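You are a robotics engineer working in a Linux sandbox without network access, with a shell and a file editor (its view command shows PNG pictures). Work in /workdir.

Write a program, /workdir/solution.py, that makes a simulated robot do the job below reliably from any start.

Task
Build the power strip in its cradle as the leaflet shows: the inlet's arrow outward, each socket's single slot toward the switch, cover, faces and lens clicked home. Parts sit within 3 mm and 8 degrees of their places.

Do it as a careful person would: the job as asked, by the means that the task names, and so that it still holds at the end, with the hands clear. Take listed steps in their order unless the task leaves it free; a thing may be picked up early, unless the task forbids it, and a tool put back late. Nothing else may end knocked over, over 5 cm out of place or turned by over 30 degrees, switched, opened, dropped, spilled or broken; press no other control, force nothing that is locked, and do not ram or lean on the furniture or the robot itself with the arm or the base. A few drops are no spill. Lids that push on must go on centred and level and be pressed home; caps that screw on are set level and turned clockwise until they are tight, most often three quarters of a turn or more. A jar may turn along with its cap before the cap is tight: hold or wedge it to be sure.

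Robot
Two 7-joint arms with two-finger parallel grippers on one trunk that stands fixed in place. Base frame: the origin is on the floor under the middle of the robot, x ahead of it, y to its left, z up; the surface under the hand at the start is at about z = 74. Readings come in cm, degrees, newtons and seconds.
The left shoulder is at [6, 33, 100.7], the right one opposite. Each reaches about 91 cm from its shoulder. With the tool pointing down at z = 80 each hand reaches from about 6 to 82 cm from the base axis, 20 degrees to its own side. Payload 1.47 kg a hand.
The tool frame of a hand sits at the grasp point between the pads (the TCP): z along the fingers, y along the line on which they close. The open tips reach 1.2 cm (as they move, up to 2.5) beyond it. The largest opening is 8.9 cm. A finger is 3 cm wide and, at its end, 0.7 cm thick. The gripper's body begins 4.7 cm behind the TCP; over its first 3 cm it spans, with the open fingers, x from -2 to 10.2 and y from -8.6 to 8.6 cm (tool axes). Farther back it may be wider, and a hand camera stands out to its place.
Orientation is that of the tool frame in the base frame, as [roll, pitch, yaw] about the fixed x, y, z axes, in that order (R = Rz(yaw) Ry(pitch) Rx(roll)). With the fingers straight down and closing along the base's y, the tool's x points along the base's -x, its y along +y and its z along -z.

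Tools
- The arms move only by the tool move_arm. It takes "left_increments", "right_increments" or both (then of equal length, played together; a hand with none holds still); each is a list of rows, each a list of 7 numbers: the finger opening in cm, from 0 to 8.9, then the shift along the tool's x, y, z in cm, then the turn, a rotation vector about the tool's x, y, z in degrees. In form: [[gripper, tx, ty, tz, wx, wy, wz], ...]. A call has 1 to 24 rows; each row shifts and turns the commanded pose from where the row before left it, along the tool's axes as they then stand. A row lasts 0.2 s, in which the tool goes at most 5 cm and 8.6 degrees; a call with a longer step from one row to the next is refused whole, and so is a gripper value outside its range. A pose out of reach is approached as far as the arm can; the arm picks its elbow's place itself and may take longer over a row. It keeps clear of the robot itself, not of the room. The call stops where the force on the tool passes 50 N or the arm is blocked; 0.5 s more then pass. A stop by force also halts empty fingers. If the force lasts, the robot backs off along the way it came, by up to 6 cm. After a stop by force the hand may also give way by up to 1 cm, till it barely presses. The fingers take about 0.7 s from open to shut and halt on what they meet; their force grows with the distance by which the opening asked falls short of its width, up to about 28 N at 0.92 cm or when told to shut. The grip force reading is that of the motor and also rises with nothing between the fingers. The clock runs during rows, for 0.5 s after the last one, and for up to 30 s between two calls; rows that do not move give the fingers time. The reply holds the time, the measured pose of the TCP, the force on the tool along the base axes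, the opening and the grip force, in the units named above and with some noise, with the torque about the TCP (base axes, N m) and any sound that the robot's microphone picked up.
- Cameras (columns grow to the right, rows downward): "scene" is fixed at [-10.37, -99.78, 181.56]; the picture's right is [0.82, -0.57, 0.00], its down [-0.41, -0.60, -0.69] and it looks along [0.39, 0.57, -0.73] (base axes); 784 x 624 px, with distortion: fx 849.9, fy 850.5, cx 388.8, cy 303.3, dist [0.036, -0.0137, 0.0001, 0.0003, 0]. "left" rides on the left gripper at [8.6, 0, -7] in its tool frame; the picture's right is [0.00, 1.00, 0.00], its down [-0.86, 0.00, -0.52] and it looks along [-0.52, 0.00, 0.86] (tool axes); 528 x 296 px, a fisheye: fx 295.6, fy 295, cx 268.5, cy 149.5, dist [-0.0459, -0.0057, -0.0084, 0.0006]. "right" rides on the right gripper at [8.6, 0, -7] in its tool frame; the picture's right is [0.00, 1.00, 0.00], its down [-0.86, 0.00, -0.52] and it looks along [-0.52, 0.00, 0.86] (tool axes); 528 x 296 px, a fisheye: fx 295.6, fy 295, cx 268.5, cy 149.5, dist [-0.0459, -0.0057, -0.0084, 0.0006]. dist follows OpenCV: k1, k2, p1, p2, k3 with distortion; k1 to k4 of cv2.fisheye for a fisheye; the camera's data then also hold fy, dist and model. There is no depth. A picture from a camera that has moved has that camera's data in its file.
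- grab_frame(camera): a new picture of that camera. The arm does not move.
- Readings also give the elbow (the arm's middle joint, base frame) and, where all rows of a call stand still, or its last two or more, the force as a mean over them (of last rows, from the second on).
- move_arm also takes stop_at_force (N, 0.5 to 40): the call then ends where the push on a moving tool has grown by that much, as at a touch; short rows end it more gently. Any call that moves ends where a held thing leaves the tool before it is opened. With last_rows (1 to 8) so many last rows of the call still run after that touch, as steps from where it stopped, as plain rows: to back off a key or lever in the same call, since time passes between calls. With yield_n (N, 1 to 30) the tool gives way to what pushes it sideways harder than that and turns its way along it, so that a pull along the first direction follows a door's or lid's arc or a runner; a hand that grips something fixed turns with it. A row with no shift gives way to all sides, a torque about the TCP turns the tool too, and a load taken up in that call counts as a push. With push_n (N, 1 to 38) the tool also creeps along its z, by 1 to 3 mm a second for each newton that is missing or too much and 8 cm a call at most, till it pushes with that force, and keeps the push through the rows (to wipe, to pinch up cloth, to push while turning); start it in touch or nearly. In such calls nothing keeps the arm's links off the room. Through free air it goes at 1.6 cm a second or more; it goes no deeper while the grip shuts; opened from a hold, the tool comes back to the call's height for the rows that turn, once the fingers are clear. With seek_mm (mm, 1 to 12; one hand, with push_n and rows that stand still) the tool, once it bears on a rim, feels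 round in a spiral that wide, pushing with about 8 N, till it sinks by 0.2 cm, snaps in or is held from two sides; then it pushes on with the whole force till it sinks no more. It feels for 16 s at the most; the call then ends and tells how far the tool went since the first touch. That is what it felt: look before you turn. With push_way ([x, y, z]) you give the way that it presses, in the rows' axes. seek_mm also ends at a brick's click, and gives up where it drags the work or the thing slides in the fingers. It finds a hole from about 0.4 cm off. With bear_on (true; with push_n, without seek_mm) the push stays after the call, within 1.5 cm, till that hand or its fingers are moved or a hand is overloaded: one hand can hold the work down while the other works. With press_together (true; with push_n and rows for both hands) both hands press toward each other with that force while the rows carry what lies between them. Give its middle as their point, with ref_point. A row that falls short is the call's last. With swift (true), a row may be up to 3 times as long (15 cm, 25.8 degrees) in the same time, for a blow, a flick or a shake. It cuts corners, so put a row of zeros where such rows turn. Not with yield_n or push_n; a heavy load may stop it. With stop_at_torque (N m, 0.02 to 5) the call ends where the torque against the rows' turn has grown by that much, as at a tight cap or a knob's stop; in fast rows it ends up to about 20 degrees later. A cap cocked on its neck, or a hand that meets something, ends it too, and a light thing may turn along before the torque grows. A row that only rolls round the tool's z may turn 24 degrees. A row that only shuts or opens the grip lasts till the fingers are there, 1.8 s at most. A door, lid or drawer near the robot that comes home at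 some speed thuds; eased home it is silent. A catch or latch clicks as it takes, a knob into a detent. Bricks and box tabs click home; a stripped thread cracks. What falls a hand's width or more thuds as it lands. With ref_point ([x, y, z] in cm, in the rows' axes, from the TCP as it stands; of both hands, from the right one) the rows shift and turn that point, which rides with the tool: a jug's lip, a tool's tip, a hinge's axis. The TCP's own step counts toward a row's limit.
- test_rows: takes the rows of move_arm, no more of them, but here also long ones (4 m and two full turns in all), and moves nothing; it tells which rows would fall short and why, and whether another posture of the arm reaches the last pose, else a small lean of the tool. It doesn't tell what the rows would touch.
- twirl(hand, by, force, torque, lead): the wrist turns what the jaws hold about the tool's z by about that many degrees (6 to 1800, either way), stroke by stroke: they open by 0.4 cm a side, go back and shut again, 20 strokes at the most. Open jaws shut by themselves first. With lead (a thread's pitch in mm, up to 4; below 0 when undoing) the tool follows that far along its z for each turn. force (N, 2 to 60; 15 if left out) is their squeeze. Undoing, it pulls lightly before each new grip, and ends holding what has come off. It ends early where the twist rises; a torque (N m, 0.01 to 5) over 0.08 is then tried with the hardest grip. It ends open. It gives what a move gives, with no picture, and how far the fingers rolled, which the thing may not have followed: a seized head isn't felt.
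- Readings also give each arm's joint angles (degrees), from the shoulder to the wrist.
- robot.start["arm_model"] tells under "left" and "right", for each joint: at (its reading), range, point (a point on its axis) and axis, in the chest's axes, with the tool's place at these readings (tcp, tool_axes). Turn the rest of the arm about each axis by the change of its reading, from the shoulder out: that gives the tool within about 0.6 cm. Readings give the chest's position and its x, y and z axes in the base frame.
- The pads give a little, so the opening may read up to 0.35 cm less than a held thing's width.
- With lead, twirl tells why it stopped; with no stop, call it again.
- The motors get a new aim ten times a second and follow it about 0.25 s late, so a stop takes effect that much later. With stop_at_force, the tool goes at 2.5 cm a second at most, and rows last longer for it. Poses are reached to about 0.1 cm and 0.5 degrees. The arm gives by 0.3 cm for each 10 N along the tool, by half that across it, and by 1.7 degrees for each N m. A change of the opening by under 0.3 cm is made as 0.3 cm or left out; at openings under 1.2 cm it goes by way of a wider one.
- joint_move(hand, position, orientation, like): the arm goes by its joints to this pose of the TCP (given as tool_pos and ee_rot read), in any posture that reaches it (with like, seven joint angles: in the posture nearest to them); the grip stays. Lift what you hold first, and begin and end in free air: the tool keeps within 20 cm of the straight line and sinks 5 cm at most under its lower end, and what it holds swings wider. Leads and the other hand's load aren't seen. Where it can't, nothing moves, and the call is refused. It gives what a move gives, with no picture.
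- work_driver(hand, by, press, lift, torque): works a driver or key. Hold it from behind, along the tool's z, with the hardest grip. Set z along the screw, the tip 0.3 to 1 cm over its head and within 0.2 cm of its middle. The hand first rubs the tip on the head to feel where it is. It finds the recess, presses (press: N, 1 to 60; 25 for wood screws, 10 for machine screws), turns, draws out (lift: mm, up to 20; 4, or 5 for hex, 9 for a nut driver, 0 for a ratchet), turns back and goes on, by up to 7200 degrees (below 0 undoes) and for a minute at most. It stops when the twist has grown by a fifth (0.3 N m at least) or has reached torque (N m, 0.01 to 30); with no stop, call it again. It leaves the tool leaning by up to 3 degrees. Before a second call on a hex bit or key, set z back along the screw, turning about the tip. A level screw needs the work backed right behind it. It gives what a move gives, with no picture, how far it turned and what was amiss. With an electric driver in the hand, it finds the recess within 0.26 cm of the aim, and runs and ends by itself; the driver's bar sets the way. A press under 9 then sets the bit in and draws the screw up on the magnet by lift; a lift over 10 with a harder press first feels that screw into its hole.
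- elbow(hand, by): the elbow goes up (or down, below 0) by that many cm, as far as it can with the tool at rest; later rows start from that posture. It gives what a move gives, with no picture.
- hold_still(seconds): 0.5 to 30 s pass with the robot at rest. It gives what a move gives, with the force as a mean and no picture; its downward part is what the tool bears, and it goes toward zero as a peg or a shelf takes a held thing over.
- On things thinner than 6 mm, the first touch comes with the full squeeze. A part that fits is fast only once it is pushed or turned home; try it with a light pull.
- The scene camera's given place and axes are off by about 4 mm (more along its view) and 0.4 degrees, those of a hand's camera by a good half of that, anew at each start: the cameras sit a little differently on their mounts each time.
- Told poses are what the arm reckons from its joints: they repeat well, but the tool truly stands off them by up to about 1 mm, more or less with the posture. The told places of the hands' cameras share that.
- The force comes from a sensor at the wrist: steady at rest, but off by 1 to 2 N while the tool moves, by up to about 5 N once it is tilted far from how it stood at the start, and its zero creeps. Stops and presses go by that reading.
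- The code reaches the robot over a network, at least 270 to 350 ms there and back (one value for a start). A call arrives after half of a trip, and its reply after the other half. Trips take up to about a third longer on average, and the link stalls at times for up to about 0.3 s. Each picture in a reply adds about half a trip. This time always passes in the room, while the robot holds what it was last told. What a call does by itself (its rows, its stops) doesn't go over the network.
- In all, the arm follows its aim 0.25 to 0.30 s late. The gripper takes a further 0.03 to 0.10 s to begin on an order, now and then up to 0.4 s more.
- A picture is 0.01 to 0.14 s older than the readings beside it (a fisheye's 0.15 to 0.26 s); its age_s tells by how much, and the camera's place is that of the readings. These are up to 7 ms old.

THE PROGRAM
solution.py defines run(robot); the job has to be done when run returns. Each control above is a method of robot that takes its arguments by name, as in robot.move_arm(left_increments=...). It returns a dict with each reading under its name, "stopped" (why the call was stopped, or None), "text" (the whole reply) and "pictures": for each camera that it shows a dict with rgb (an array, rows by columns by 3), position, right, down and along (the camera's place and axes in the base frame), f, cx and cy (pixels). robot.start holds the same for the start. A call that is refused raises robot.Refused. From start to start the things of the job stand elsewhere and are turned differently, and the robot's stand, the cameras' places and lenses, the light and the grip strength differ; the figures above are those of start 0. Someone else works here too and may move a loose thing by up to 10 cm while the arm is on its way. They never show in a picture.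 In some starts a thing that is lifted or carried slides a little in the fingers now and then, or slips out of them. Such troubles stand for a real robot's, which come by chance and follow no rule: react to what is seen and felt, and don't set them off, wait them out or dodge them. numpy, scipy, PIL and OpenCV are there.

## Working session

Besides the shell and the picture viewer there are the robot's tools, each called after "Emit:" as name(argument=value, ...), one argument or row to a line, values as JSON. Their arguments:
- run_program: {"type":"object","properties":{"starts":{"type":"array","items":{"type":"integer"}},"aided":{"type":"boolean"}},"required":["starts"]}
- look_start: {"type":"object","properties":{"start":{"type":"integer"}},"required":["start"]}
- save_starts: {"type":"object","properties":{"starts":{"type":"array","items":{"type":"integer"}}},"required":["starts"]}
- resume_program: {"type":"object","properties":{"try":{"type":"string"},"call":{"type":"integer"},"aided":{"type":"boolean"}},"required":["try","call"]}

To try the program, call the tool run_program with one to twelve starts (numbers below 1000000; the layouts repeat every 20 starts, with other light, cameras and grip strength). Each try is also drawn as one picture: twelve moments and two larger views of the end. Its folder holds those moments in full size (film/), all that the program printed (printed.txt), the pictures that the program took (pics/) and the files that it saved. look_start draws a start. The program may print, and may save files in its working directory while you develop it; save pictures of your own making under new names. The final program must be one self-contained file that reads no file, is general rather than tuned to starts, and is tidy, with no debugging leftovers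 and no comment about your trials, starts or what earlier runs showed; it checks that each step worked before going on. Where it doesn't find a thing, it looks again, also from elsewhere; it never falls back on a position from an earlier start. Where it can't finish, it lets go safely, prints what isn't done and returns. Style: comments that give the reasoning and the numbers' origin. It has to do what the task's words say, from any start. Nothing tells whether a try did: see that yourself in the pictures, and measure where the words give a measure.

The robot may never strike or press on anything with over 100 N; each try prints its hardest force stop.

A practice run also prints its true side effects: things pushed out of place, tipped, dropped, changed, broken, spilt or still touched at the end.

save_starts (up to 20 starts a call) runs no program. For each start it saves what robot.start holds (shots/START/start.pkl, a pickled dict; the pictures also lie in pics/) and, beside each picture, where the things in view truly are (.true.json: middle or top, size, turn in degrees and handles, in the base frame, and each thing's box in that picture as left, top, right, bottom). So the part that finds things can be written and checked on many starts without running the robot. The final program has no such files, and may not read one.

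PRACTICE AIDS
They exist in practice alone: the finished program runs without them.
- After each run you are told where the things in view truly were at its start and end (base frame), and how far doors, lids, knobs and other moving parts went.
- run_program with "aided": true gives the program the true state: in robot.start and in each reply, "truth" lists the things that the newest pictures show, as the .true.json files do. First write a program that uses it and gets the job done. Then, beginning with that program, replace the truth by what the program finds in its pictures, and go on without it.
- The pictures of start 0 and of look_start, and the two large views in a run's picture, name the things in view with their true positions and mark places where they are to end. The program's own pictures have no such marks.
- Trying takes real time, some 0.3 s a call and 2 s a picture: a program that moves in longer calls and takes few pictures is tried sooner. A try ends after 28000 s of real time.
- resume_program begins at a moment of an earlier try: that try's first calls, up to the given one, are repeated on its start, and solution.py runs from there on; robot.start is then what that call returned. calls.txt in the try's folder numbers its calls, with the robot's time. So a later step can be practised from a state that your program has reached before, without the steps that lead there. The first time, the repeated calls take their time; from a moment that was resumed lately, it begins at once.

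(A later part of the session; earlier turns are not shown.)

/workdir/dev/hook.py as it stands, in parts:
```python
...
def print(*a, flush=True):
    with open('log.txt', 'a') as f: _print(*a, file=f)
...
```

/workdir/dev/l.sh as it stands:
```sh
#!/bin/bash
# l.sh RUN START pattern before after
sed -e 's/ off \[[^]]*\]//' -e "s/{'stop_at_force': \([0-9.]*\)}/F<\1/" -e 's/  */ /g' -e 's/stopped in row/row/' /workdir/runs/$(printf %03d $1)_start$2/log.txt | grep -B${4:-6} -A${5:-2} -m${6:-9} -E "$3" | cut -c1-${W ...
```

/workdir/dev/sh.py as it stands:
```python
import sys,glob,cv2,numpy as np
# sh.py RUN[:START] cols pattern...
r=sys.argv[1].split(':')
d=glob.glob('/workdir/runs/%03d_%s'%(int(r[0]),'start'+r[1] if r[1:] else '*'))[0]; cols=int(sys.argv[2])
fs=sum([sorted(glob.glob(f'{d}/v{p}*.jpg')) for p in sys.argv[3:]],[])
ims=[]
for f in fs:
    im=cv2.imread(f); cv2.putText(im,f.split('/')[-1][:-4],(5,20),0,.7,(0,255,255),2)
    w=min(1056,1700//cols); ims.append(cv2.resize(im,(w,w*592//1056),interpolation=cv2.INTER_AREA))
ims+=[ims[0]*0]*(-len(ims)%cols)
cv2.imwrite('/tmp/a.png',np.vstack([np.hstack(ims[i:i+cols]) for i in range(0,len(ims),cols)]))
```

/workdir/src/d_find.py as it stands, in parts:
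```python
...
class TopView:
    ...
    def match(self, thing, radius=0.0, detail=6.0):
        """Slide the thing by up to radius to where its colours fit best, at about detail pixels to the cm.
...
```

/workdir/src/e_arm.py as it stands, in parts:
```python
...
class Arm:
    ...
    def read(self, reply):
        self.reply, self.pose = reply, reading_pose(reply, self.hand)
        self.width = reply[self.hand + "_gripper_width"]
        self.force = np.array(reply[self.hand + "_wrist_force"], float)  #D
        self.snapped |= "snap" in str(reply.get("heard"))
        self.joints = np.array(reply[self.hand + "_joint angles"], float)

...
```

Emit:
run_program(
  starts=[27,30,31,32,33,34,35,36,37,38,39,45],
)

```text
start 27: the program ran to its end; ended at 895 s after 425 calls; force stops 0; side effects: none; picture: runs/022_start27/film.png
truly, at the start (base frame, cm): lower shell middle [30.6, -9.9, 74.9], turned -89.0 degrees; contact rail middle [44.2, -43.2, 75.2], turned 1.0 degrees; contact rail middle [44.3, -47.0, 75.2], turned 1.0 degrees; mains inlet middle [28.9, 9.8, 75.5], turned 64.0 degrees; rocker switch middle [26.4, 39.5, 76.2], turned -175.0 degrees; sleeved resistor middle [55.9, 25.4, 74.5], turned 159.0 degrees; contact block middle [40.3, 43.0, 75.0], turned 160.0 degrees; safety shutter middle [38.7, 35.9, 74.6], turned -118.0 degrees; contact block middle [56.1, 38.7, 75.0], turned -140.0 degrees; safety shutter middle [69.9, 24.2, 74.6], turned -28.0 degrees; contact block middle [50.1, 22.5, 75.0], turned -78.0 degrees; safety shutter middle [52.9, 10.5, 74.6], turned 163.0 degrees; contact block middle [62.3, 13.5, 75.0], turned -169.0 degrees; safety shutter middle [53.3, 17.6, 74.6], turned 125.0 degrees; strip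 cover middle [50.8, -11.0, 75.5], turned 94.0 degrees; socket face middle [35.4, -55.2, 74.7], turned -8.0 degrees
truly, at the end (base frame, cm): lower shell middle [41.8, -3.5, 75.7], turned -90.0 degrees; contact rail middle [43.7, -8.5, 75.9], turned -90.0 degrees; contact rail middle [39.9, -8.4, 75.9], turned -90.0 degrees; rocker switch middle [41.9, 6.7, 77.3], turned 90.0 degrees; sleeved resistor middle [41.8, 3.3, 76.4], turned 90.0 degrees; contact block middle [41.8, -16.5, 76.1], turned 90.0 degrees; safety shutter middle [41.8, -16.5, 77.5], turned -88.0 degrees; safety shutter middle [41.8, -11.2, 77.5], turned -90.0 degrees; contact block middle [41.8, -11.2, 76.1], turned -90.0 degrees; strip cover middle [41.8, -3.5, 77.5], turned -90.0 degrees; socket face middle [41.8, -16.5, 79.1], turned -90.0 degrees; socket face middle [41.8, -0.9, 79.1], turned -90.0 degrees; socket face middle [41.8, -6.1, 79.1], turned -90.0 degrees; socket face middle [41.8, -11.3, 79.1], turned -90.0 degrees; lamp lens middle [41.8, 3.3, 79.2], turned 9.0 degrees; rail stand middle [44.3, -45.1, 74.5], turned -89.0 degrees
real 1032 cpu 56 steps 20 ['[80] TROUBLE the shell is not between the fingers', '[175] TROUBLE the resistor slipped out of the fingers']

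start 30: the program ran to its end; ended at 905 s after 424 calls; force stops 0; side effects: none; picture: runs/022_start30/film.png
truly, at the start (base frame, cm): lower shell middle [41.6, -4.6, 74.9], turned 95.0 degrees; contact rail middle [47.9, -43.4, 75.2], turned -28.0 degrees; contact rail middle [46.1, -46.8, 75.2], turned -28.0 degrees; mains inlet middle [41.6, 18.9, 75.5], turned 32.0 degrees; rocker switch middle [74.2, 28.8, 76.2], turned -110.0 degrees; sleeved resistor middle [77.4, 19.7, 74.5], turned -67.0 degrees; contact block middle [52.9, 42.0, 75.0], turned 92.0 degrees; safety shutter middle [61.9, 29.2, 74.6], turned 20.0 degrees; contact block middle [67.3, 41.6, 75.0], turned 150.0 degrees; safety shutter middle [68.8, 20.1, 74.6], turned -79.0 degrees; contact block middle [45.5, 26.9, 75.0], turned 174.0 degrees; safety shutter middle [56.6, 27.4, 74.6], turned 148.0 degrees; contact block middle [52.3, 21.1, 75.0], turned -45.0 degrees; safety shutter middle [70.1, 6.0, 74.6], turned -166.0 degrees; strip cover middle [62.4, 1.9, 75.5], turned -93.0 degrees; socket face middle [33.0, -13.9, 74.7], turned -109.0 degrees
truly, at the end (base frame, cm): lower shell middle [51.8, -3.4, 75.7], turned -90.0 degrees; contact rail middle [50.0, -8.4, 75.9], turned 90.0 degrees; contact rail middle [53.8, -8.4, 75.9], turned 90.0 degrees; mains inlet middle [51.9, 10.8, 76.6], turned -90.0 degrees; rocker switch middle [51.9, 6.8, 77.3], turned -90.0 degrees; sleeved resistor middle [51.9, 3.4, 76.4], turned -90.0 degrees; contact block middle [51.9, -11.2, 76.1], turned 90.0 degrees; safety shutter middle [51.9, -11.3, 77.5], turned 90.0 degrees; safety shutter middle [51.9, -6.1, 77.5], turned -90.0 degrees; contact block middle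 [51.9, -16.4, 76.1], turned -90.0 degrees; safety shutter middle [51.9, -16.4, 77.5], turned 90.0 degrees; contact block middle [51.9, -6.0, 76.1], turned -90.0 degrees; strip cover middle [51.8, -3.4, 77.5], turned -90.0 degrees; socket face middle [51.8, -0.8, 79.1], turned -90.0 degrees; socket face middle [51.8, -16.4, 79.1], turned -90.0 degrees; socket face middle [51.8, -6.0, 79.1], turned -90.0 degrees
real 1085 cpu 64 steps 20 []

start 31: the program ran to its end; ended at 1270 s after 497 calls; force stops 0; side effects: none; picture: runs/022_start31/film.png
truly, at the start (base frame, cm): lower shell middle [37.0, -0.3, 74.9], turned 84.0 degrees; contact rail middle [56.2, -41.0, 75.2], turned 2.0 degrees; contact rail middle [56.3, -44.8, 75.2], turned 2.0 degrees; mains inlet middle [47.6, 40.0, 75.5], turned 18.0 degrees; rocker switch middle [42.6, 44.8, 76.2], turned 55.0 degrees; sleeved resistor middle [70.9, 7.9, 74.5], turned -65.0 degrees; contact block middle [38.5, 35.6, 75.0], turned 54.0 degrees; safety shutter middle [45.5, 28.7, 74.6], turned -173.0 degrees; contact block middle [62.9, 27.8, 75.0], turned 31.0 degrees; safety shutter middle [81.1, 20.5, 74.6], turned 90.0 degrees; contact block middle [53.8, 33.7, 75.0], turned 92.0 degrees; safety shutter middle [59.1, 36.4, 74.6], turned -30.0 degrees; contact block middle [47.0, 18.5, 75.0], turned 67.0 degrees; safety shutter middle [54.8, 23.6, 74.6], turned 92.0 degrees; strip cover middle [63.5, -4.5, 75.5], turned -91.0 degrees; socket face middle [54.3, -31.0, 74.7], turned 3.0 degrees
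truly, at the end (base frame, cm): lower shell middle [51.8, -3.5, 75.7], turned -90.0 degrees; contact rail middle [53.8, -8.5, 75.9], turned -90.0 degrees; contact rail middle [50.0, -8.5, 75.9], turned -90.0 degrees; mains inlet middle [51.9, 10.7, 76.6], turned -90.0 degrees; rocker switch middle [51.9, 6.7, 77.3], turned 90.0 degrees; sleeved resistor middle [51.8, 3.4, 76.4], turned 90.0 degrees; contact block middle [51.9, -11.3, 76.1], turned 90.0 degrees; safety shutter middle [51.9, -16.4, 77.5], turned 90.0 degrees; contact block middle [51.9, -16.4, 76.1], turned 90.0 degrees; safety shutter middle [81.1, 20.5, 74.6], turned 90.0 degrees; contact block middle [51.8, -6.0, 76.1], turned 90.0 degrees; safety shutter middle [51.9, -11.3, 77.5], turned -90.0 degrees; contact block middle [51.9, -0.9, 76.1], turned 90.0 degrees; safety shutter middle [51.9, -6.0, 77.5], turned 90.0 degrees; strip cover middle [63.5, -4.5, 75.5], turned -91.0 degrees; socket face middle [54.3, -31.0, 74.7], turned 3.0 degrees
real 1674 cpu 500 steps 13 ['[320] TROUBLE the shutter could not be fitted', '[345] TROUBLE the shutter could not be fitted', '[370] TROUBLE the shutter could not be fitted', '[395] TROUBLE the shutter could not be fitted', '[420] TROUBLE the shutter could not be fitted', '[445] TROUBLE the shutter could not be fitted', '[470] TROUBLE the shutter could not be fitted', '[495] TROUBLE the shutter could not be fitted']

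start 32: the program ran to its end; ended at 976 s after 459 calls; force stops 1, the hardest at 64 N; side effects: none; picture: runs/022_start32/film.png
truly, at the start (base frame, cm): lower shell middle [38.0, -1.9, 74.9], turned -99.0 degrees; contact rail middle [62.5, -41.3, 75.2], turned -23.0 degrees; contact rail middle [61.1, -44.8, 75.2], turned -23.0 degrees; mains inlet middle [66.8, 15.6, 75.5], turned 26.0 degrees; rocker switch middle [57.2, 22.5, 76.2], turned -131.0 degrees; sleeved resistor middle [36.9, 24.0, 74.5], turned -23.0 degrees; contact block middle [69.3, 28.4, 75.0], turned -179.0 degrees; safety shutter middle [41.2, 17.7, 74.6], turned -149.0 degrees; contact block middle [45.0, 23.5, 75.0], turned 117.0 degrees; safety shutter middle [59.5, 28.2, 74.6], turned 149.0 degrees; contact block middle [52.5, 50.8, 75.0], turned 85.0 degrees; safety shutter middle [39.0, 32.7, 74.6], turned 115.0 degrees; contact block middle [56.5, 36.8, 75.0], turned -50.0 degrees; safety shutter middle [56.6, 44.1, 74.6], turned 38.0 degrees; strip cover middle [66.1, -7.3, 75.5], turned -74.0 degrees; socket face middle [34.4, -23.1, 74.7], turned -9.0 degrees
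truly, at the end (base frame, cm): lower shell middle [51.8, -3.4, 75.7], turned -90.0 degrees; contact rail middle [50.0, -8.4, 75.9], turned 90.0 degrees; contact rail middle [53.7, -8.4, 75.9], turned 90.0 degrees; rocker switch middle [51.9, 6.8, 77.3], turned -90.0 degrees; sleeved resistor middle [51.9, 3.3, 76.4], turned -90.0 degrees; contact block middle [51.9, -11.2, 76.1], turned -90.0 degrees; safety shutter middle [51.9, -16.3, 77.5], turned -90.0 degrees; contact block middle [51.9, -16.4, 76.1], turned 90.0 degrees; safety shutter middle [51.9, -11.2, 77.5], turned 90.0 degrees; strip cover middle [51.8, -3.4, 77.5], turned -90.0 degrees; socket face middle [51.8, -6.0, 79.1], turned -90.0 degrees; socket face middle [51.8, -0.8, 79.1], turned -90.0 degrees; socket face middle [51.8, -16.4, 79.1], turned -90.0 degrees; socket face middle [51.8, -11.2, 79.1], turned -90.0 degrees; lamp lens middle [51.8, 3.4, 79.2], turned -43.0 degrees; rail stand middle [61.8, -43.1, 74.5], turned -113.0 degrees
real 1122 cpu 61 steps 20 ['[278] TROUBLE the shutter slipped out of the fingers']

start 33: the program ran to its end; ended at 878 s after 407 calls; force stops 0; side effects: none; picture: runs/022_start33/film.png
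truly, at the start (base frame, cm): lower shell middle [31.7, -17.5, 74.9], turned -91.0 degrees; contact rail middle [49.6, -52.9, 75.2], turned -8.0 degrees; contact rail middle [49.1, -56.7, 75.2], turned -8.0 degrees; mains inlet middle [42.9, 19.3, 75.5], turned 166.0 degrees; rocker switch middle [50.3, 23.9, 76.2], turned -39.0 degrees; sleeved resistor middle [64.1, 19.6, 74.5], turned 121.0 degrees; contact block middle [32.0, 13.7, 75.0], turned 159.0 degrees; safety shutter middle [28.5, 7.5, 74.6], turned -56.0 degrees; contact block middle [39.4, 12.4, 75.0], turned -9.0 degrees; safety shutter middle [45.1, 35.2, 74.6], turned 173.0 degrees; contact block middle [30.5, 32.4, 75.0], turned 59.0 degrees; safety shutter middle [61.7, 29.6, 74.6], turned 36.0 degrees; contact block middle [34.3, 23.6, 75.0], turned -97.0 degrees; safety shutter middle [35.2, 5.3, 74.6], turned 86.0 degrees; strip cover middle [61.2, -21.0, 75.5], turned 75.0 degrees; socket face middle [34.9, -39.6, 74.7], turned -76.0 degrees
truly, at the end (base frame, cm): lower shell middle [46.8, -13.4, 75.7], turned -90.0 degrees; contact rail middle [44.9, -18.5, 75.9], turned 90.0 degrees; contact rail middle [48.7, -18.5, 75.9], turned 90.0 degrees; mains inlet middle [46.8, 0.8, 76.6], turned -90.0 degrees; rocker switch middle [46.8, -3.3, 77.3], turned -90.0 degrees; sleeved resistor middle [46.8, -6.7, 76.4], turned 90.0 degrees; contact block middle [46.9, -26.4, 76.1], turned 90.0 degrees; safety shutter middle [46.9, -26.5, 77.5], turned 90.0 degrees; contact block middle [46.9, -16.1, 76.1], turned 90.0 degrees; safety shutter middle [46.9, -10.9, 77.5], turned 90.0 degrees; contact block middle [46.8, -10.9, 76.1], turned -90.0 degrees; safety shutter middle [46.9, -16.1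, 77.5], turned 90.0 degrees; contact block middle [46.9, -21.2, 76.1], turned -90.0 degrees; safety shutter middle [46.9, -21.2, 77.5], turned -90.0 degrees; strip cover middle [46.8, -13.4, 77.5], turned -90.0 degrees; socket face middle [46.8, -10.8, 79.1], turned -90.0 degrees
real 1009 cpu 64 steps 20 ['[185] TROUBLE the contact block is not between the fingers']

start 34: the program ran to its end; ended at 855 s after 408 calls; force stops 0; side effects: none; picture: runs/022_start34/film.png
truly, at the start (base frame, cm): lower shell middle [32.2, -6.2, 74.9], turned -80.0 degrees; contact rail middle [56.3, -51.0, 75.2], turned 11.0 degrees; contact rail middle [57.0, -54.7, 75.2], turned 11.0 degrees; mains inlet middle [36.7, 14.7, 75.5], turned -169.0 degrees; rocker switch middle [29.8, 13.9, 76.2], turned 85.0 degrees; sleeved resistor middle [40.6, 27.6, 74.5], turned -19.0 degrees; contact block middle [63.1, 11.3, 75.0], turned -18.0 degrees; safety shutter middle [36.7, 21.4, 74.6], turned 16.0 degrees; contact block middle [57.7, 11.8, 75.0], turned 89.0 degrees; safety shutter middle [48.7, 41.0, 74.6], turned -125.0 degrees; contact block middle [39.7, 35.6, 75.0], turned -27.0 degrees; safety shutter middle [48.2, 18.4, 74.6], turned 86.0 degrees; contact block middle [52.6, 15.7, 75.0], turned -93.0 degrees; safety shutter middle [68.4, 24.1, 74.6], turned -91.0 degrees; strip cover middle [58.5, -17.0, 75.5], turned 89.0 degrees; socket face middle [33.6, -33.5, 74.7], turned 123.0 degrees
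truly, at the end (base frame, cm): lower shell middle [46.8, -8.4, 75.7], turned -90.0 degrees; contact rail middle [48.8, -13.4, 75.9], turned -90.0 degrees; contact rail middle [44.9, -13.4, 75.9], turned -90.0 degrees; mains inlet middle [46.9, 5.8, 76.6], turned -90.0 degrees; rocker switch middle [46.9, 1.8, 77.3], turned 90.0 degrees; sleeved resistor middle [46.8, -1.6, 76.4], turned -90.0 degrees; contact block middle [46.8, -5.8, 76.1], turned -90.0 degrees; safety shutter middle [46.8, -5.8, 77.5], turned 90.0 degrees; contact block middle [46.8, -21.4, 76.1], turned 90.0 degrees; safety shutter middle [46.8, -21.4, 77.5], turned -90.0 degrees; contact block middle [46.8, -11.0, 76.1], turned -90.0 degrees; safety shutter middle [46.8, -11.0, 77.5], turned 90.0 degrees; contact block middle [46.8, -16.2, 76.1], turned -90.0 degrees; safety shutter middle [46.8, -16.3, 77.5], turned -90.0 degrees; strip cover middle [46.8, -8.4, 77.5], turned -90.0 degrees; socket face middle [46.8, -16.2, 79.1], turned -90.0 degrees
real 972 cpu 55 steps 20 ['[77] TROUBLE the shell is not between the fingers']

start 35: the program ran to its end; ended at 1231 s after 561 calls; force stops 0; side effects: none; picture: runs/022_start35/film.png
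truly, at the start (base frame, cm): lower shell middle [27.8, -3.8, 74.9], turned 70.0 degrees; contact rail middle [40.2, -41.8, 75.2], turned 1.0 degrees; contact rail middle [40.3, -45.6, 75.2], turned 1.0 degrees; mains inlet middle [31.6, 19.6, 75.5], turned 53.0 degrees; rocker switch middle [42.4, 35.2, 76.2], turned -101.0 degrees; sleeved resistor middle [50.6, 20.4, 74.5], turned -154.0 degrees; contact block middle [26.5, 36.4, 75.0], turned -72.0 degrees; safety shutter middle [48.1, 7.6, 74.6], turned 15.0 degrees; contact block middle [54.9, 34.3, 75.0], turned -148.0 degrees; safety shutter middle [55.6, 22.9, 74.6], turned 155.0 degrees; contact block middle [34.8, 33.1, 75.0], turned 166.0 degrees; safety shutter middle [67.5, 25.6, 74.6], turned -153.0 degrees; contact block middle [42.9, 23.8, 75.0], turned -146.0 degrees; safety shutter middle [32.9, 37.1, 74.6], turned 84.0 degrees; strip cover middle [57.6, -1.6, 75.5], turned -105.0 degrees; socket face middle [41.4, -52.5, 74.7], turned -96.0 degrees
truly, at the end (base frame, cm): lower shell middle [41.8, -3.4, 75.7], turned -90.0 degrees; contact rail middle [43.7, -8.5, 75.9], turned -90.0 degrees; contact rail middle [39.9, -8.4, 75.9], turned -90.0 degrees; rocker switch middle [41.9, 6.7, 77.3], turned -90.0 degrees; sleeved resistor middle [41.8, 3.4, 76.4], turned -90.0 degrees; contact block middle [41.8, -11.2, 76.1], turned 90.0 degrees; safety shutter middle [41.9, -6.0, 77.5], turned 90.0 degrees; contact block middle [41.9, -6.0, 76.1], turned 90.0 degrees; safety shutter middle [41.8, -11.2, 77.5], turned -90.0 degrees; contact block middle [41.9, -16.4, 76.1], turned -90.0 degrees; safety shutter middle [41.9, -16.4, 77.5], turned 90.0 degrees; strip cover middle [41.8, -3.4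, 77.5], turned -90.0 degrees; socket face middle [41.8, -11.2, 79.1], turned -90.0 degrees; socket face middle [41.8, -16.4, 79.1], turned -90.0 degrees; socket face middle [41.8, -6.0, 79.1], turned -90.0 degrees; socket face middle [41.8, -0.8, 79.1], turned -90.0 degrees
real 1321 cpu 76 steps 20 ['[258] TROUBLE the shutter slipped out of the fingers']

start 36: the program ran to its end; ended at 1022 s after 441 calls; force stops 0; side effects: none; picture: runs/022_start36/film.png
truly, at the start (base frame, cm): lower shell middle [40.7, -20.8, 74.9], turned -87.0 degrees; contact rail middle [52.9, -46.0, 75.2], turned -4.0 degrees; contact rail middle [52.6, -49.8, 75.2], turned -4.0 degrees; mains inlet middle [33.7, -26.9, 75.5], turned -147.0 degrees; rocker switch middle [60.7, 4.2, 76.2], turned -108.0 degrees; sleeved resistor middle [82.5, 12.5, 74.5], turned 65.0 degrees; contact block middle [70.4, 3.0, 75.0], turned 163.0 degrees; safety shutter middle [34.3, -3.8, 74.6], turned -98.0 degrees; contact block middle [46.8, 13.4, 75.0], turned -144.0 degrees; safety shutter middle [75.5, 13.0, 74.6], turned 160.0 degrees; contact block middle [47.1, 19.7, 75.0], turned -113.0 degrees; safety shutter middle [61.6, 19.9, 74.6], turned 33.0 degrees; contact block middle [48.9, 32.2, 75.0], turned 133.0 degrees; safety shutter middle [54.7, 25.7, 74.6], turned -86.0 degrees; strip cover middle [61.0, -19.8, 75.5], turned -93.0 degrees; socket face middle [59.9, -58.8, 74.7], turned 130.0 degrees
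truly, at the end (base frame, cm): lower shell middle [51.8, -18.4, 75.7], turned -90.0 degrees; contact rail middle [49.9, -23.4, 75.9], turned 90.0 degrees; contact rail middle [53.7, -23.4, 75.9], turned 90.0 degrees; mains inlet middle [51.9, -4.1, 76.6], turned -90.0 degrees; rocker switch middle [51.9, -8.1, 77.3], turned 90.0 degrees; sleeved resistor middle [51.8, -11.6, 76.4], turned 90.0 degrees; contact block middle [51.8, -21.0, 76.1], turned 90.0 degrees; safety shutter middle [51.8, -31.4, 77.5], turned 90.0 degrees; contact block middle [51.8, -31.4, 76.1], turned -90.0 degrees; safety shutter middle [51.8, -15.8, 77.5], turned 90.0 degrees; contact block middle [51.9, -26.2, 76.1], turned 90.0 degrees; safety shutter middle [51.9, -26.2, 77.5], turned 90.0 degrees; contact block middle [51.8, -15.8, 76.1], turned 90.0 degrees; safety shutter middle [51.8, -20.9, 77.5], turned -90.0 degrees; strip cover middle [51.8, -18.4, 77.5], turned -90.0 degrees; socket face middle [51.8, -21.0, 79.1], turned -90.0 degrees
real 1175 cpu 84 steps 20 []

start 37: the program ran to its end; ended at 949 s after 448 calls; force stops 0; side effects: none; picture: runs/022_start37/film.png
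truly, at the start (base frame, cm): lower shell middle [33.5, -15.1, 74.9], turned 100.0 degrees; contact rail middle [54.6, -55.6, 75.2], turned 35.0 degrees; contact rail middle [56.8, -58.7, 75.2], turned 35.0 degrees; mains inlet middle [47.0, 18.2, 75.5], turned 140.0 degrees; rocker switch middle [40.2, 26.1, 76.2], turned -43.0 degrees; sleeved resistor middle [61.3, 16.8, 74.5], turned -177.0 degrees; contact block middle [60.3, 23.5, 75.0], turned 148.0 degrees; safety shutter middle [51.5, 16.6, 74.6], turned 16.0 degrees; contact block middle [70.6, 26.2, 75.0], turned -65.0 degrees; safety shutter middle [53.1, 21.2, 74.6], turned -153.0 degrees; contact block middle [30.4, 9.6, 75.0], turned 98.0 degrees; safety shutter middle [72.4, 18.4, 74.6], turned -174.0 degrees; contact block middle [73.4, 1.1, 75.0], turned 40.0 degrees; safety shutter middle [39.6, 13.4, 74.6], turned -30.0 degrees; strip cover middle [59.6, -14.4, 75.5], turned -84.0 degrees; socket face middle [32.8, -37.9, 74.7], turned -153.0 degrees
truly, at the end (base frame, cm): lower shell middle [46.8, -13.4, 75.7], turned -90.0 degrees; contact rail middle [48.7, -18.4, 75.9], turned -90.0 degrees; contact rail middle [44.9, -18.4, 75.9], turned -90.0 degrees; mains inlet middle [46.9, 0.8, 76.6], turned -90.0 degrees; rocker switch middle [46.9, -3.1, 77.3], turned 90.0 degrees; sleeved resistor middle [46.8, -6.6, 76.4], turned -90.0 degrees; contact block middle [46.8, -16.0, 76.1], turned 90.0 degrees; safety shutter middle [46.9, -21.2, 77.5], turned -90.0 degrees; contact block middle [46.8, -21.2, 76.1], turned -90.0 degrees; safety shutter middle [46.8, -16.0, 77.5], turned -90.0 degrees; contact block middle [46.9, -26.4, 76.1], turned 90.0 degrees; safety shutter middle [46.9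, -10.8, 77.5], turned 90.0 degrees; contact block middle [46.8, -10.8, 76.1], turned -90.0 degrees; safety shutter middle [46.9, -26.5, 77.5], turned 90.0 degrees; strip cover middle [46.8, -13.4, 77.5], turned -90.0 degrees; socket face middle [46.8, -10.8, 79.1], turned -90.0 degrees
real 1120 cpu 58 steps 20 ['[69] TROUBLE the shell is not between the fingers']

start 38: the program ran to its end; ended at 950 s after 461 calls; force stops 0; side effects: none; picture: runs/022_start38/film.png
truly, at the start (base frame, cm): lower shell middle [37.3, -2.4, 74.9], turned -92.0 degrees; contact rail middle [41.5, -42.8, 75.2], turned 5.0 degrees; contact rail middle [41.8, -46.5, 75.2], turned 5.0 degrees; mains inlet middle [70.6, 24.6, 75.5], turned -14.0 degrees; rocker switch middle [28.7, -2.1, 76.2], turned -31.0 degrees; sleeved resistor middle [61.8, 28.3, 74.5], turned -39.0 degrees; contact block middle [59.0, 22.1, 75.0], turned -165.0 degrees; safety shutter middle [52.0, 47.2, 74.6], turned 8.0 degrees; contact block middle [69.8, 40.7, 75.0], turned -55.0 degrees; safety shutter middle [51.8, 34.4, 74.6], turned 53.0 degrees; contact block middle [44.8, 28.4, 75.0], turned -135.0 degrees; safety shutter middle [50.5, 19.4, 74.6], turned 91.0 degrees; contact block middle [40.2, 37.7, 75.0], turned 178.0 degrees; safety shutter middle [40.9, 22.8, 74.6], turned 165.0 degrees; strip cover middle [57.9, -0.1, 75.5], turned -85.0 degrees; socket face middle [57.8, -27.9, 74.7], turned -4.0 degrees
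truly, at the end (base frame, cm): lower shell middle [46.8, -3.4, 75.7], turned -90.0 degrees; contact rail middle [48.7, -8.4, 75.9], turned -90.0 degrees; contact rail middle [44.9, -8.4, 75.9], turned -90.0 degrees; mains inlet middle [46.9, 10.8, 76.6], turned -90.0 degrees; rocker switch middle [46.9, 6.8, 77.3], turned -90.0 degrees; sleeved resistor middle [46.9, 3.4, 76.4], turned -90.0 degrees; contact block middle [46.9, -0.8, 76.1], turned -90.0 degrees; safety shutter middle [46.9, -16.4, 77.5], turned -90.0 degrees; contact block middle [46.9, -11.2, 76.1], turned -90.0 degrees; safety shutter middle [46.9, -11.1, 77.5], turned 90.0 degrees; contact block middle [46.8, -16.4, 76.1], turned -90.0 degrees; safety shutter middle [46.9, -0.8, 77.5], turned 90.0 degrees; contact block middle [46.8, -6.0, 76.1], turned 90.0 degrees; safety shutter middle [46.8, -6.0, 77.5], turned 90.0 degrees; strip cover middle [46.8, -3.4, 77.5], turned -90.0 degrees; socket face middle [46.8, -11.2, 79.1], turned -90.0 degrees
real 1163 cpu 61 steps 20 ['[419] TROUBLE the socket face is not home']

start 39: the program ran to its end; ended at 1010 s after 464 calls; force stops 0; side effects: none; picture: runs/022_start39/film.png
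truly, at the start (base frame, cm): lower shell middle [37.2, -20.2, 74.9], turned 100.0 degrees; contact rail middle [55.7, -53.4, 75.2], turned -6.0 degrees; contact rail middle [55.3, -57.1, 75.2], turned -6.0 degrees; mains inlet middle [43.3, 9.2, 75.5], turned 154.0 degrees; rocker switch middle [42.7, 22.0, 76.2], turned 127.0 degrees; sleeved resistor middle [67.5, 6.8, 74.5], turned 148.0 degrees; contact block middle [84.0, 17.0, 75.0], turned -178.0 degrees; safety shutter middle [40.1, -0.7, 74.6], turned 135.0 degrees; contact block middle [39.9, 37.4, 75.0], turned -27.0 degrees; safety shutter middle [72.8, -5.5, 74.6], turned 3.0 degrees; contact block middle [71.5, 1.5, 75.0], turned 175.0 degrees; safety shutter middle [54.9, 27.6, 74.6], turned 129.0 degrees; contact block middle [63.2, 18.2, 75.0], turned -96.0 degrees; safety shutter middle [73.5, 15.2, 74.6], turned -140.0 degrees; strip cover middle [62.8, -12.9, 75.5], turned -91.0 degrees; socket face middle [56.5, -36.6, 74.7], turned 1.0 degrees
truly, at the end (base frame, cm): lower shell middle [51.8, -13.5, 75.7], turned -90.0 degrees; contact rail middle [49.9, -18.5, 75.9], turned 90.0 degrees; contact rail middle [53.8, -18.4, 75.9], turned 90.0 degrees; mains inlet middle [51.9, 0.8, 76.6], turned -90.0 degrees; rocker switch middle [51.9, -3.2, 77.3], turned -90.0 degrees; sleeved resistor middle [51.9, -6.7, 76.4], turned 90.0 degrees; contact block middle [51.8, -10.9, 76.1], turned -90.0 degrees; safety shutter middle [51.8, -26.5, 77.5], turned -90.0 degrees; contact block middle [51.8, -26.5, 76.1], turned -90.0 degrees; safety shutter middle [51.8, -10.9, 77.5], turned -90.0 degrees; contact block middle [51.8, -16.1, 76.1], turned -90.0 degrees; safety shutter middle [51.8,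 -21.3, 77.5], turned 89.0 degrees; contact block middle [51.8, -21.3, 76.1], turned -90.0 degrees; safety shutter middle [51.9, -16.1, 77.5], turned -90.0 degrees; strip cover middle [51.8, -13.5, 77.5], turned -90.0 degrees; socket face middle [51.8, -26.5, 79.1], turned -90.0 degrees
real 1162 cpu 63 steps 20 []

start 45: the program ran to its end; ended at 988 s after 451 calls; force stops 0; side effects: none; picture: runs/022_start45/film.png
truly, at the start (base frame, cm): lower shell middle [29.8, -7.1, 74.9], turned -92.0 degrees; contact rail middle [42.9, -41.5, 75.2], turned -12.0 degrees; contact rail middle [42.1, -45.3, 75.2], turned -12.0 degrees; mains inlet middle [55.7, 46.2, 75.5], turned 153.0 degrees; rocker switch middle [35.7, 43.0, 76.2], turned -104.0 degrees; sleeved resistor middle [46.9, 26.0, 74.5], turned -167.0 degrees; contact block middle [23.1, 4.5, 75.0], turned 110.0 degrees; safety shutter middle [35.4, 21.5, 74.6], turned 95.0 degrees; contact block middle [38.4, 26.4, 75.0], turned -4.0 degrees; safety shutter middle [41.4, 20.3, 74.6], turned -33.0 degrees; contact block middle [52.1, 28.6, 75.0], turned -11.0 degrees; safety shutter middle [28.3, 27.6, 74.6], turned 120.0 degrees; contact block middle [29.8, 33.9, 75.0], turned -109.0 degrees; safety shutter middle [47.9, 34.7, 74.6], turned 169.0 degrees; strip cover middle [56.1, -4.3, 75.5], turned 103.0 degrees; socket face middle [30.6, -54.2, 74.7], turned -179.0 degrees
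truly, at the end (base frame, cm): lower shell middle [41.8, -3.4, 75.7], turned -90.0 degrees; rocker switch middle [41.9, 6.7, 77.4], turned -90.0 degrees; strip cover middle [41.8, -3.4, 77.5], turned -90.0 degrees; socket face middle [41.8, -6.0, 79.1], turned -90.0 degrees; socket face middle [41.8, -16.4, 79.1], turned -90.0 degrees; socket face middle [41.8, -11.2, 79.1], turned -90.0 degrees; socket face middle [41.8, -0.8, 79.1], turned -90.0 degrees; lamp lens middle [41.8, 3.4, 79.2], turned 170.0 degrees; rail stand middle [42.5, -43.5, 74.5], turned -102.0 degrees
real 1136 cpu 69 steps 20 []
```

```bash
cd /workdir && W=190 dev/l.sh 22 31 'STATE step 13' 0 32 1; echo ------; W=200 dev/l.sh 22 32 'passed|50 N|force on the tool p' 8 6 2
```

```text
[293] STATE step 13 time 618.4
[293] PLAN shutter set down left [81.17 20.5 74.65] yaw -66.69 lean -30.0 2.36 4.16 [40. 0. 74.02]
 .294 l 24 [67.8 18.65 83.72] F [ 0.8 -0.3 0.5] w 4.2 J [-10. 92. 77.] 
 .295 l 5 [81.07 20.72 83.85] F [ 0.8 -0.7 -0.1] w 4.2 J [-11. 50. 98.] 
 .297 l 24 [73.11 27.27 92.8 ] F [0.3 0.3 1.1] w 8.85 J [ -2. 99. -25.] 
 .298 l 4 [77.82 22.48 93.54] F [0.9 0.1 1. ] w 8.85 J [ 5. 86. -37.] 
[299] PLAN toppled shutter set down left [81.04 20.54 74.6 ] yaw -70.04 lean -30.0 2.37 4.17 [40. 0. 74.02]
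 .300 l 24 [78.55 23.17 83.94] F [ 1.2 -1. 1.2] w 4.12 J [-10. 61. 90.] 
 .301 l 1 [81.01 20.73 83.86] F [ 0.9 -0.8 0.9] w 4.12 J [-10. 46. 96.] 
[302] PLAN toppled shutter set down left [80.99 20.69 74.6 ] yaw -70.16 lean -30.0 2.37 4.17 [40. 0. 74.02]
 .303 l 1 [80.86 20.79 83.92] F [ 1.2 -0.7 1.1] w 4.12 J [-10. 47. 95.] 
[304] PLAN shutter set down left [81.04 20.56 74.65] yaw -70.41 lean -30.0 2.36 4.16 [40. 0. 74.02]
 .305 l 1 [80.92 20.87 83.9 ] F [ 1.1 -0.4 0.9] w 4.12 J [-10. 47. 95.] 
[306] PLAN toppled shutter set down left [81.01 20.67 74.6 ] yaw -69.74 lean -30.0 2.37 4.17 [40. 0. 74.02]
 .307 l 1 [80.94 20.86 83.81] F [ 0.5 -0.5 0.9] w 4.12 J [-10. 47. 96.] 
[308] PLAN toppled shutter set down left [81. 20.65 74.6 ] yaw -70.14 lean -30.0 2.37 4.17 [40. 0. 74.02]
 .309 l 1 [80.91 20.85 83.79] F [ 1. -0.6 1.1] w 4.12 J [-10. 47. 95.] 
[310] PLAN toppled shutter set down left [81.01 20.68 74.6 ] yaw -69.71 lean -30.0 2.37 4.17 [40. 0. 74.02]
 .311 l 1 [80.93 20.87 83.81] F [ 1.1 -0.6 0.7] w 4.12 J [-10. 47. 96.] 
[312] PLAN shutter set down left [81.05 20.56 74.65] yaw -70.17 lean -30.0 2.36 4.16 [40. 0. 74.02]
 .313 l 1 [80.97 20.76 83.82] F [ 1.3 -0.6 0.8] w 4.12 J [-10. 46. 96.] 
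[314] PLAN shutter set down left [81.05 20.53 74.65] yaw -70.1 lean -30.0 2.36 4.16 [40. 0. 74.02]
 .315 l 1 [80.96 20.73 83.82] F [ 1.2 -0.8 0.9] w 4.12 J [-10. 46. 96.] 
[316] PLAN toppled shutter set down left [81.02 20.64 74.6 ] yaw -70.09 lean -30.0 2.37 4.17 [40. 0. 74.02]
 .317 l 1 [80.93 20.83 83.92] F [ 1.3 -0.6 0.8] w 4.12 J [-10. 47. 95.] 
[318] PLAN shutter set down left [81.05 20.55 74.65] yaw -69.97 lean -30.0 2.36 4.16 [40. 0. 74.02]
 .319 l 1 [80.97 20.71 83.92] F [ 1.3 -0.6 0.7] w 4.12 J [-10. 46. 96.] 
[320] TROUBLE the shutter could not be fitted
Trying again: the shutter could not be fitted
[321] PLAN toppled shutter set down left [81.01 20.67 74.6 ] yaw -70.06 lean -30.0 2.37 4.17 [40. 0. 74.02]
 .322 l 1 [80.99 20.92 83.91] F [ 1.1 -0.4 0.7] w 4.12 J [-10. 46. 96.] 
[323] PLAN shutter set down left [81.03 20.55 74.65] yaw -70.14 lean -30.0 2.36 4.16 [40. 0. 74.02]
 .324 l 1 [80.92 20.74 83.77] F [ 1.3 -0.5 0.7] w 4.12 J [-10. 46. 95.] 
------
[444] held 1.48 [ 0.01 0.05 -0.07 0.1 -0.1 -0.07]
 .445 r 3 [ 51.43 -30.62 84.3 ] F [-0.7 1.6 0.1] w 1.48 J [ 1. 130. -1.] 
 .446 r 13 [51.89 3.5 84.13] F [-0.4 1. 0. ] w 1.48 J [18. 97. 46.] 
 .447 r 2 F<6.0 [51.78 3.47 83.52] F [-0.7 1.4 -0.1] w 1.48 J [18. 98. 46.] 
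[448] load [ 0.02 -0.01 0. 0. 0.01 -0. 0.02] 0.68 [-0.02 -0.01 0.06 0. 0.62 -0. 0. ] 0.69 across 0.02
[448] strip [-0.04 -0.13 0.04] 0.68
 .449 r 10 F<6.0 [51.79 3.31 82.21] F [-1. 2.1 -0.2] w 1.48 J [18. 99. 46.] row 8 (right hand): F 
[449] touch lens [ 0.07 -0.02 0.68] [ 0.1 -0.01 -0.14] [-1. 2.1 -0.2]
 .450 r 22 F<33.0 [51.82 3.41 81.47] F [-1.1 1.7 1. ] w 1.48 J [17. 99. 47.] row 12 (right hand): the force on the tool passed its limit at 64 N (the readings are from after the stop); the commanded p
[450] pressed lens [ 0.03 0.1 -0.06] [-0.1 -0.31 -0.24] [-1.1 1.7 1. ]
 .451 r 1 [51.82 3.4 81.47] F [-0.6 1. -0.1] w 2.2 J [17. 99. 47.] {'stops so far': '1, the hardest at 64 N'}
 .452 r 2 [51.79 3.4 85.47] F [-0.6 1.4 -0.5] w 2.2 J [18. 98. 46.] {'stops so far': '1, the hardest at 64 N'}
 .453 r 1 [51.81 3.4 85.43] F [-0.7 1.5 -0.5] w 8.85 J [18. 98. 46.] {'stops so far': '1, the hardest at 64 N'}
[454] strip [-0.04 -0.1 0.06] 0.75
[454] after [ 0. -0.01 -0.05 -1.5 -0.03 0.1 ] 0.08 0.85
```

```bash
cd /workdir && W=200 dev/l.sh 22 38 'TROUBLE' 26 34 1
```

```text
 .402 r 3 [ 61.24 -35.51 84.59] F [-0.2 0. 0.1] w 4.2 J [-10. 108. -91.] 
 .403 r 8 [ 46.91 -16.29 84.51] F [0.2 0. 0.2] w 4.2 J [ -2. 135. -79.] 
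 .404 r 3 F<6.0 [ 46.58 -16.19 83.69] F [-0.2 -0.2 0.3] w 4.2 J [ -2. 136. -79.] 
[405] load [ 0.03 0. 0. 0. -0.14 0. -0.02] 0.8 [-0. 0. 0.05 -0.02 -1.28 0.03 0. ] 0.85 across 0.03
[405] strip [0.07 0.03 0.01] 0.66
 .406 r 10 F<6.0 [ 46.87 -16.25 82.4 ] F [-0.8 -0.3 1. ] w 4.2 J [ -2. 136. -80.] row 8 (right hand): F 
[406] touch socket face [ 0.06 -0.02 0.61] [-0.34 0.1 -0.21] [-0.8 -0.3 1. ]
 .407 r 22 F<33.0 [ 46.89 -16.28 82.41] F [-1.1 -1. 1.9] w 4.2 J [ -2. 136. -80.] row 11 (right hand): F 
[407] pressed socket face [ 0.02 -0.03 0.62] [-0.34 0. -0.23] [-1.1 -1. 1.9]
 .408 r 2 [ 46.88 -16.19 83.75] F [-0.2 -0.1 -0.3] w 4.2 J [ -2. 135. -79.] 
[409] load [ 0. 0. -0. -0.05 -0.12 0.05 -0.05] 0.89 [-0.01 0. 0.01 -0.06 -0.71 0.06 0. ] 0.9 across -0.0
[409] strip [0.02 0.01 0.02] 0.64
 .410 r 10 F<6.0 [ 46.8 -16.41 82.54] F [-0.3 0. 0.4] w 4.2 J [ -1. 136. -80.] row 7 (right hand): F 
[410] touch socket face [ 0.04 -0.06 0.77] [-0.45 -0.04 -0.3 ] [-0.3 0. 0.4]
 .411 r 23 F<33.0 [ 46.87 -16.34 82.04] F [-0.4 -0.4 1.9] w 4.2 J [ -1. 136. -81.] row 16 (right hand): F 
[411] pressed socket face [0.07 0.07 0.27] [-0.05 -0.04 0. ] [-0.4 -0.4 1.9]
 .412 r 1 [ 46.77 -16.41 81.9 ] F [-0.2 0. 0.1] w 4.89 J [ -1. 136. -81.] 
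 .413 r 2 [ 46.74 -16.47 85.92] F [-0.2 0.3 0.4] w 4.89 J [ -1. 135. -79.] 
 .414 r 1 [ 46.75 -16.45 85.92] F [-0.2 0.3 0.3] w 8.88 J [ -1. 135. -79.] 
[415] strip [0.06 0.03 0.01] 0.67
[415] after [ 0.3 0.05 0.56 0.82 -8.96 0.15] 0.94 0.87
 .416 r 1 [ 46.75 -16.45 85.92] F [-0.1 0.3 0.3] w 0.0 J [ -1. 135. -79.] 
 .417 r 14 F<6.0 [ 46.77 -16.43 83.05] F [-0.4 0.6 0.8] w 0.0 J [ -1. 136. -80.] row 12 (right hand): F 
 .418 r 22 F<33.0 [ 46.84 -16.35 83.04] F [0.1 0.6 1.1] w 0.0 J [ -1. 136. -80.] row 12 (right hand): F 
[418] press_top 0.61 False
 .419 r 2 [ 46.75 -16.44 85.92] F [-0.1 0. 0. ] w 0.0 J [ -1. 135. -79.] 
[419] TROUBLE the socket face is not home
Trying again: the socket face is not home
[420] PLAN socket face insert right [ 46.84 -16.5 79.6 ] yaw -89.76 lean -0.0 4.2 6.0 [ 46.74 -16.34 78.31]
 .421 r 3 [ 46.91 -16.1 83.51] F [-0.2 -0.3 -0.3] w 6.01 J [ 0. 130. -55.] 
[422] close socket face [ 46.87 -16.38 79.6 ] -90.41 0.73
 .423 r 4 F<6.0 [ 46.76 -15.97 82.13] F [ 0. -0.1 0.2] w 6.01 J [ 0. 130. -54.] 
[424] bottom [-0. -0.02 -0. ] 0.14 0.71
 .425 r 1 [ 46.76 -15.97 82.15] F [0. 0. 0.5] w 4.2 J [ 0. 130. -54.] 
[425] held 4.2 [-0.03 0.07 0.04 -0.01 0.14 0. ]
 .426 r 2 [ 46.73 -15.96 84.58] F [ 0. 0. -0.1] w 4.2 J [ 1. 130. -55.] 
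 .427 r 2 [ 46.78 -16.37 84.47] F [-0.2 -0.1 -0.1] w 4.2 J [ 0. 133. -67.] 
 .428 r 3 F<6.0 [ 46.76 -16.24 83.63] F [-0.1 0. 0.1] w 4.2 J [ 0. 133. -67.] 
[429] load [ 0.01 0. 0. 0.07 -0.13 -0.05 -0. ] 0.74 [-0.05 0. 0.07 -0.01 -1.59 0.05 0. ] 0.8 across 0.01
[429] strip [ 0.04 -0.03 0.02] 0.71
 .430 r 10 F<6.0 [ 46.82 -16.48 82.44] F [-0.5 -0.2 1.2] w 4.2 J [ 0. 134. -67.] row 7 (right hand): F 
[430] touch socket face [ 0.05 -0.02 0.8 ] [-0.49 0.07 -0.19] [-0.5 -0.2 1.2]
 .431 r 23 F<33.0 [ 46.88 -16.46 82.33] F [-0.8 0.1 1.4] w 4.2 J [ 1. 134. -67.] row 12 (right hand): F 
[431] pressed socket face [0.06 0.02 0.69] [-0.49 0.17 -0.19] [-0.8 0.1 1.4]
 .432 r 2 [ 46.77 -16.54 83.64] F [ 0. -0.3 -0.1] w 4.2 J [ 1. 133. -67.] 
[433] load [-0.07 -0. -0.01 -0.03 -0.24 0.03 -0.09] 0.73 [-0.09 0. 0. -0.06 -1.46 0.1 0. ] 0.79 across -0.07
[433] strip [ 0.06 0.01 -0.04] 0.75
 .434 r 10 F<6.0 [ 46.82 -16.4 82.32] F [0.1 0.5 0.4] w 4.2 J [ 1. 134. -68.] row 8 (right hand): F 
[434] touch socket face [0.02 0.06 0.69] [-0.03 -0.06 -0.16] [0.1 0.5 0.4]
 .435 r 22 F<33.0 [ 46.82 -16.35 82.26] F [-1.2 -0.4 1.5] w 4.2 J [ 1. 134. -68.] row 11 (right hand): F 
[435] pressed socket face [0. 0.05 0.63] [ 0.07 -0.06 -0.16] [-1.2 -0.4 1.5]
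 .436 r 2 [ 46.78 -16.42 83.59] F [ 0. -0.1 0.1] w 4.2 J [ 1. 134. -68.] 
[437] load [-0.01 0. -0. -0.05 -0.14 0.05 -0.08] 0.75 [ 0. 0. -0.02 -0.05 -0.74 0.08 -0. ] 0.77 across -0.01
[437] strip [ 0.06 -0. 0.01] 0.76
 .438 r 10 F<6.0 [ 46.82 -16.21 81.85] F [-0.8 -0.3 1.2] w 4.2 J [ 1. 134. -68.] row 9 (right hand): F 
[438] touch socket face [0.02 0.06 0.22] [-0.07 -0.11 -0.26] [-0.8 -0.3 1.2]
 .439 r 20 F<33.0 [ 46.8 -16.28 81.64] F [-0.9 -0.7 1.9] w 4.2 J [ 2. 134. -68.] row 12 (right hand): F {'heard': 'snap'}
[439] pressed socket face [-0.02 -0.07 0.01] [-0.07 0.09 -0.16] [-0.9 -0.7 1.9]
 .440 r 1 [ 46.8 -16.14 81.62] F [0. 0. 0.1] w 4.89 J [ 2. 134. -68.] 
 .441 r 2 [ 46.83 -16.19 85.56] F [ 0. -0.1 0.1] w 4.89 J [ 2. 132. -68.] 
 .442 r 1 [ 46.87 -16.17 85.58] F [ 0. -0.1 0.1] w 8.88 J [ 2. 132. -68.] 
```

```bash
cd /workdir && cat > dev/st.py <<'E'
# touch / press statistics of the insertions
import re,glob,sys,collections,numpy as np
S=collections.defaultdict(list)
for d in sorted(glob.glob('/workdir/runs/*')):
    if int(d.split('/')[-1][:3])<int(sys.argv[1]): continue
    L=open(d+'/log.txt').read().split('\n'); n=0
    for i,l in enumerate(L):
        if 'PLAN' in l: n=0
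        m=re.match(r'\[(\d+)\] touch ([a-z ]+) \[([^\]]+)\]',l)
        if m:
            t=np.array(m[3].split(),float); p=None
            m2=re.match(r'\[\d+\] pressed ([a-z ]+) \[([^\]]+)\]',L[i+2])
            if m2: p=np.array(m2[2].split(),float)
            S[m[2].strip()].append((n,t[2],p[2] if m2 else t[2],'limit' in L[i+1],d.split('/')[-1],m[1],t,p)); n+=1
for k,v in S.items():
    print(k,len(v),'tries',sorted(collections.Counter(a[0] for a in v).items()))
    bins=[-1,0.05,.15,.25,.35,.45,.55,.65,.75,.9,1.2,9]
    print('   ',' '.join('%.2f:%d/%d%s'%(hi,sum(a[2]<.25 for a in b),len(b),'!'*sum(a[3] for a in b)) for lo,hi in zip(bins,bins[1:]) for b in [[a for a in v if lo<a[1]<=hi]] if b))
E
python3 dev/st.py 20; python3 dev/sh.py 22:31 3 296 299 302 304 >/dev/null; ls runs/022_start31/v29* runs/022_start31/v30*
```

```text
shell 50 tries [(0, 31), (1, 5), (2, 3), (3, 2), (4, 2), (5, 1), (6, 1), (7, 1), (8, 1), (9, 1), (10, 1), (11, 1)]
    0.05:23/23 0.15:3/3 0.25:4/4 0.35:0/13 0.45:0/6 0.55:0/1
rail 52 tries [(0, 51), (1, 1)]
    0.05:25/25 0.15:18/18 0.25:1/1 0.35:1/1 0.45:0/1 0.65:2/2 0.75:3/3 0.90:0/1
inlet 26 tries [(0, 24), (1, 1), (2, 1)]
    0.05:14/14 0.15:8/8 0.45:1/1 0.55:1/2 0.65:0/1
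switch 42 tries [(0, 24), (1, 9), (2, 4), (3, 3), (4, 1), (5, 1)]
    0.25:1/1 0.35:3/3 0.45:1/1 0.55:3/3 0.65:12/18 0.75:4/16
resistor 24 tries [(0, 24)]
    0.05:13/13 0.15:9/9 0.25:2/2
contact block 124 tries [(0, 96), (1, 20), (2, 4), (3, 2), (4, 1), (5, 1)]
    0.05:36/36 0.15:29/29 0.35:17/24 0.45:13/29 0.65:0/2 0.75:0/1 1.20:0/3
shutter 93 tries [(0, 93)]
    0.05:1/1 0.15:68/68! 0.25:23/23! 0.35:1/1
cover 22 tries [(0, 22)]
    0.25:22/22
socket face 124 tries [(0, 89), (1, 23), (2, 10), (3, 2)]
    0.15:4/4 0.25:45/45 0.45:2/2 0.55:3/3 0.65:34/53 0.75:0/13 0.90:0/4
lens 25 tries [(0, 22), (1, 3)]
    0.05:5/5 0.15:10/10 0.25:1/1 0.65:3/6 0.75:2/3!
runs/022_start31/v293_after.jpg
runs/022_start31/v293_strip.jpg
runs/022_start31/v296_note.jpg
runs/022_start31/v299_note.jpg
runs/022_start31/v302_note.jpg
runs/022_start31/v304_note.jpg
runs/022_start31/v306_note.jpg
runs/022_start31/v308_note.jpg
```

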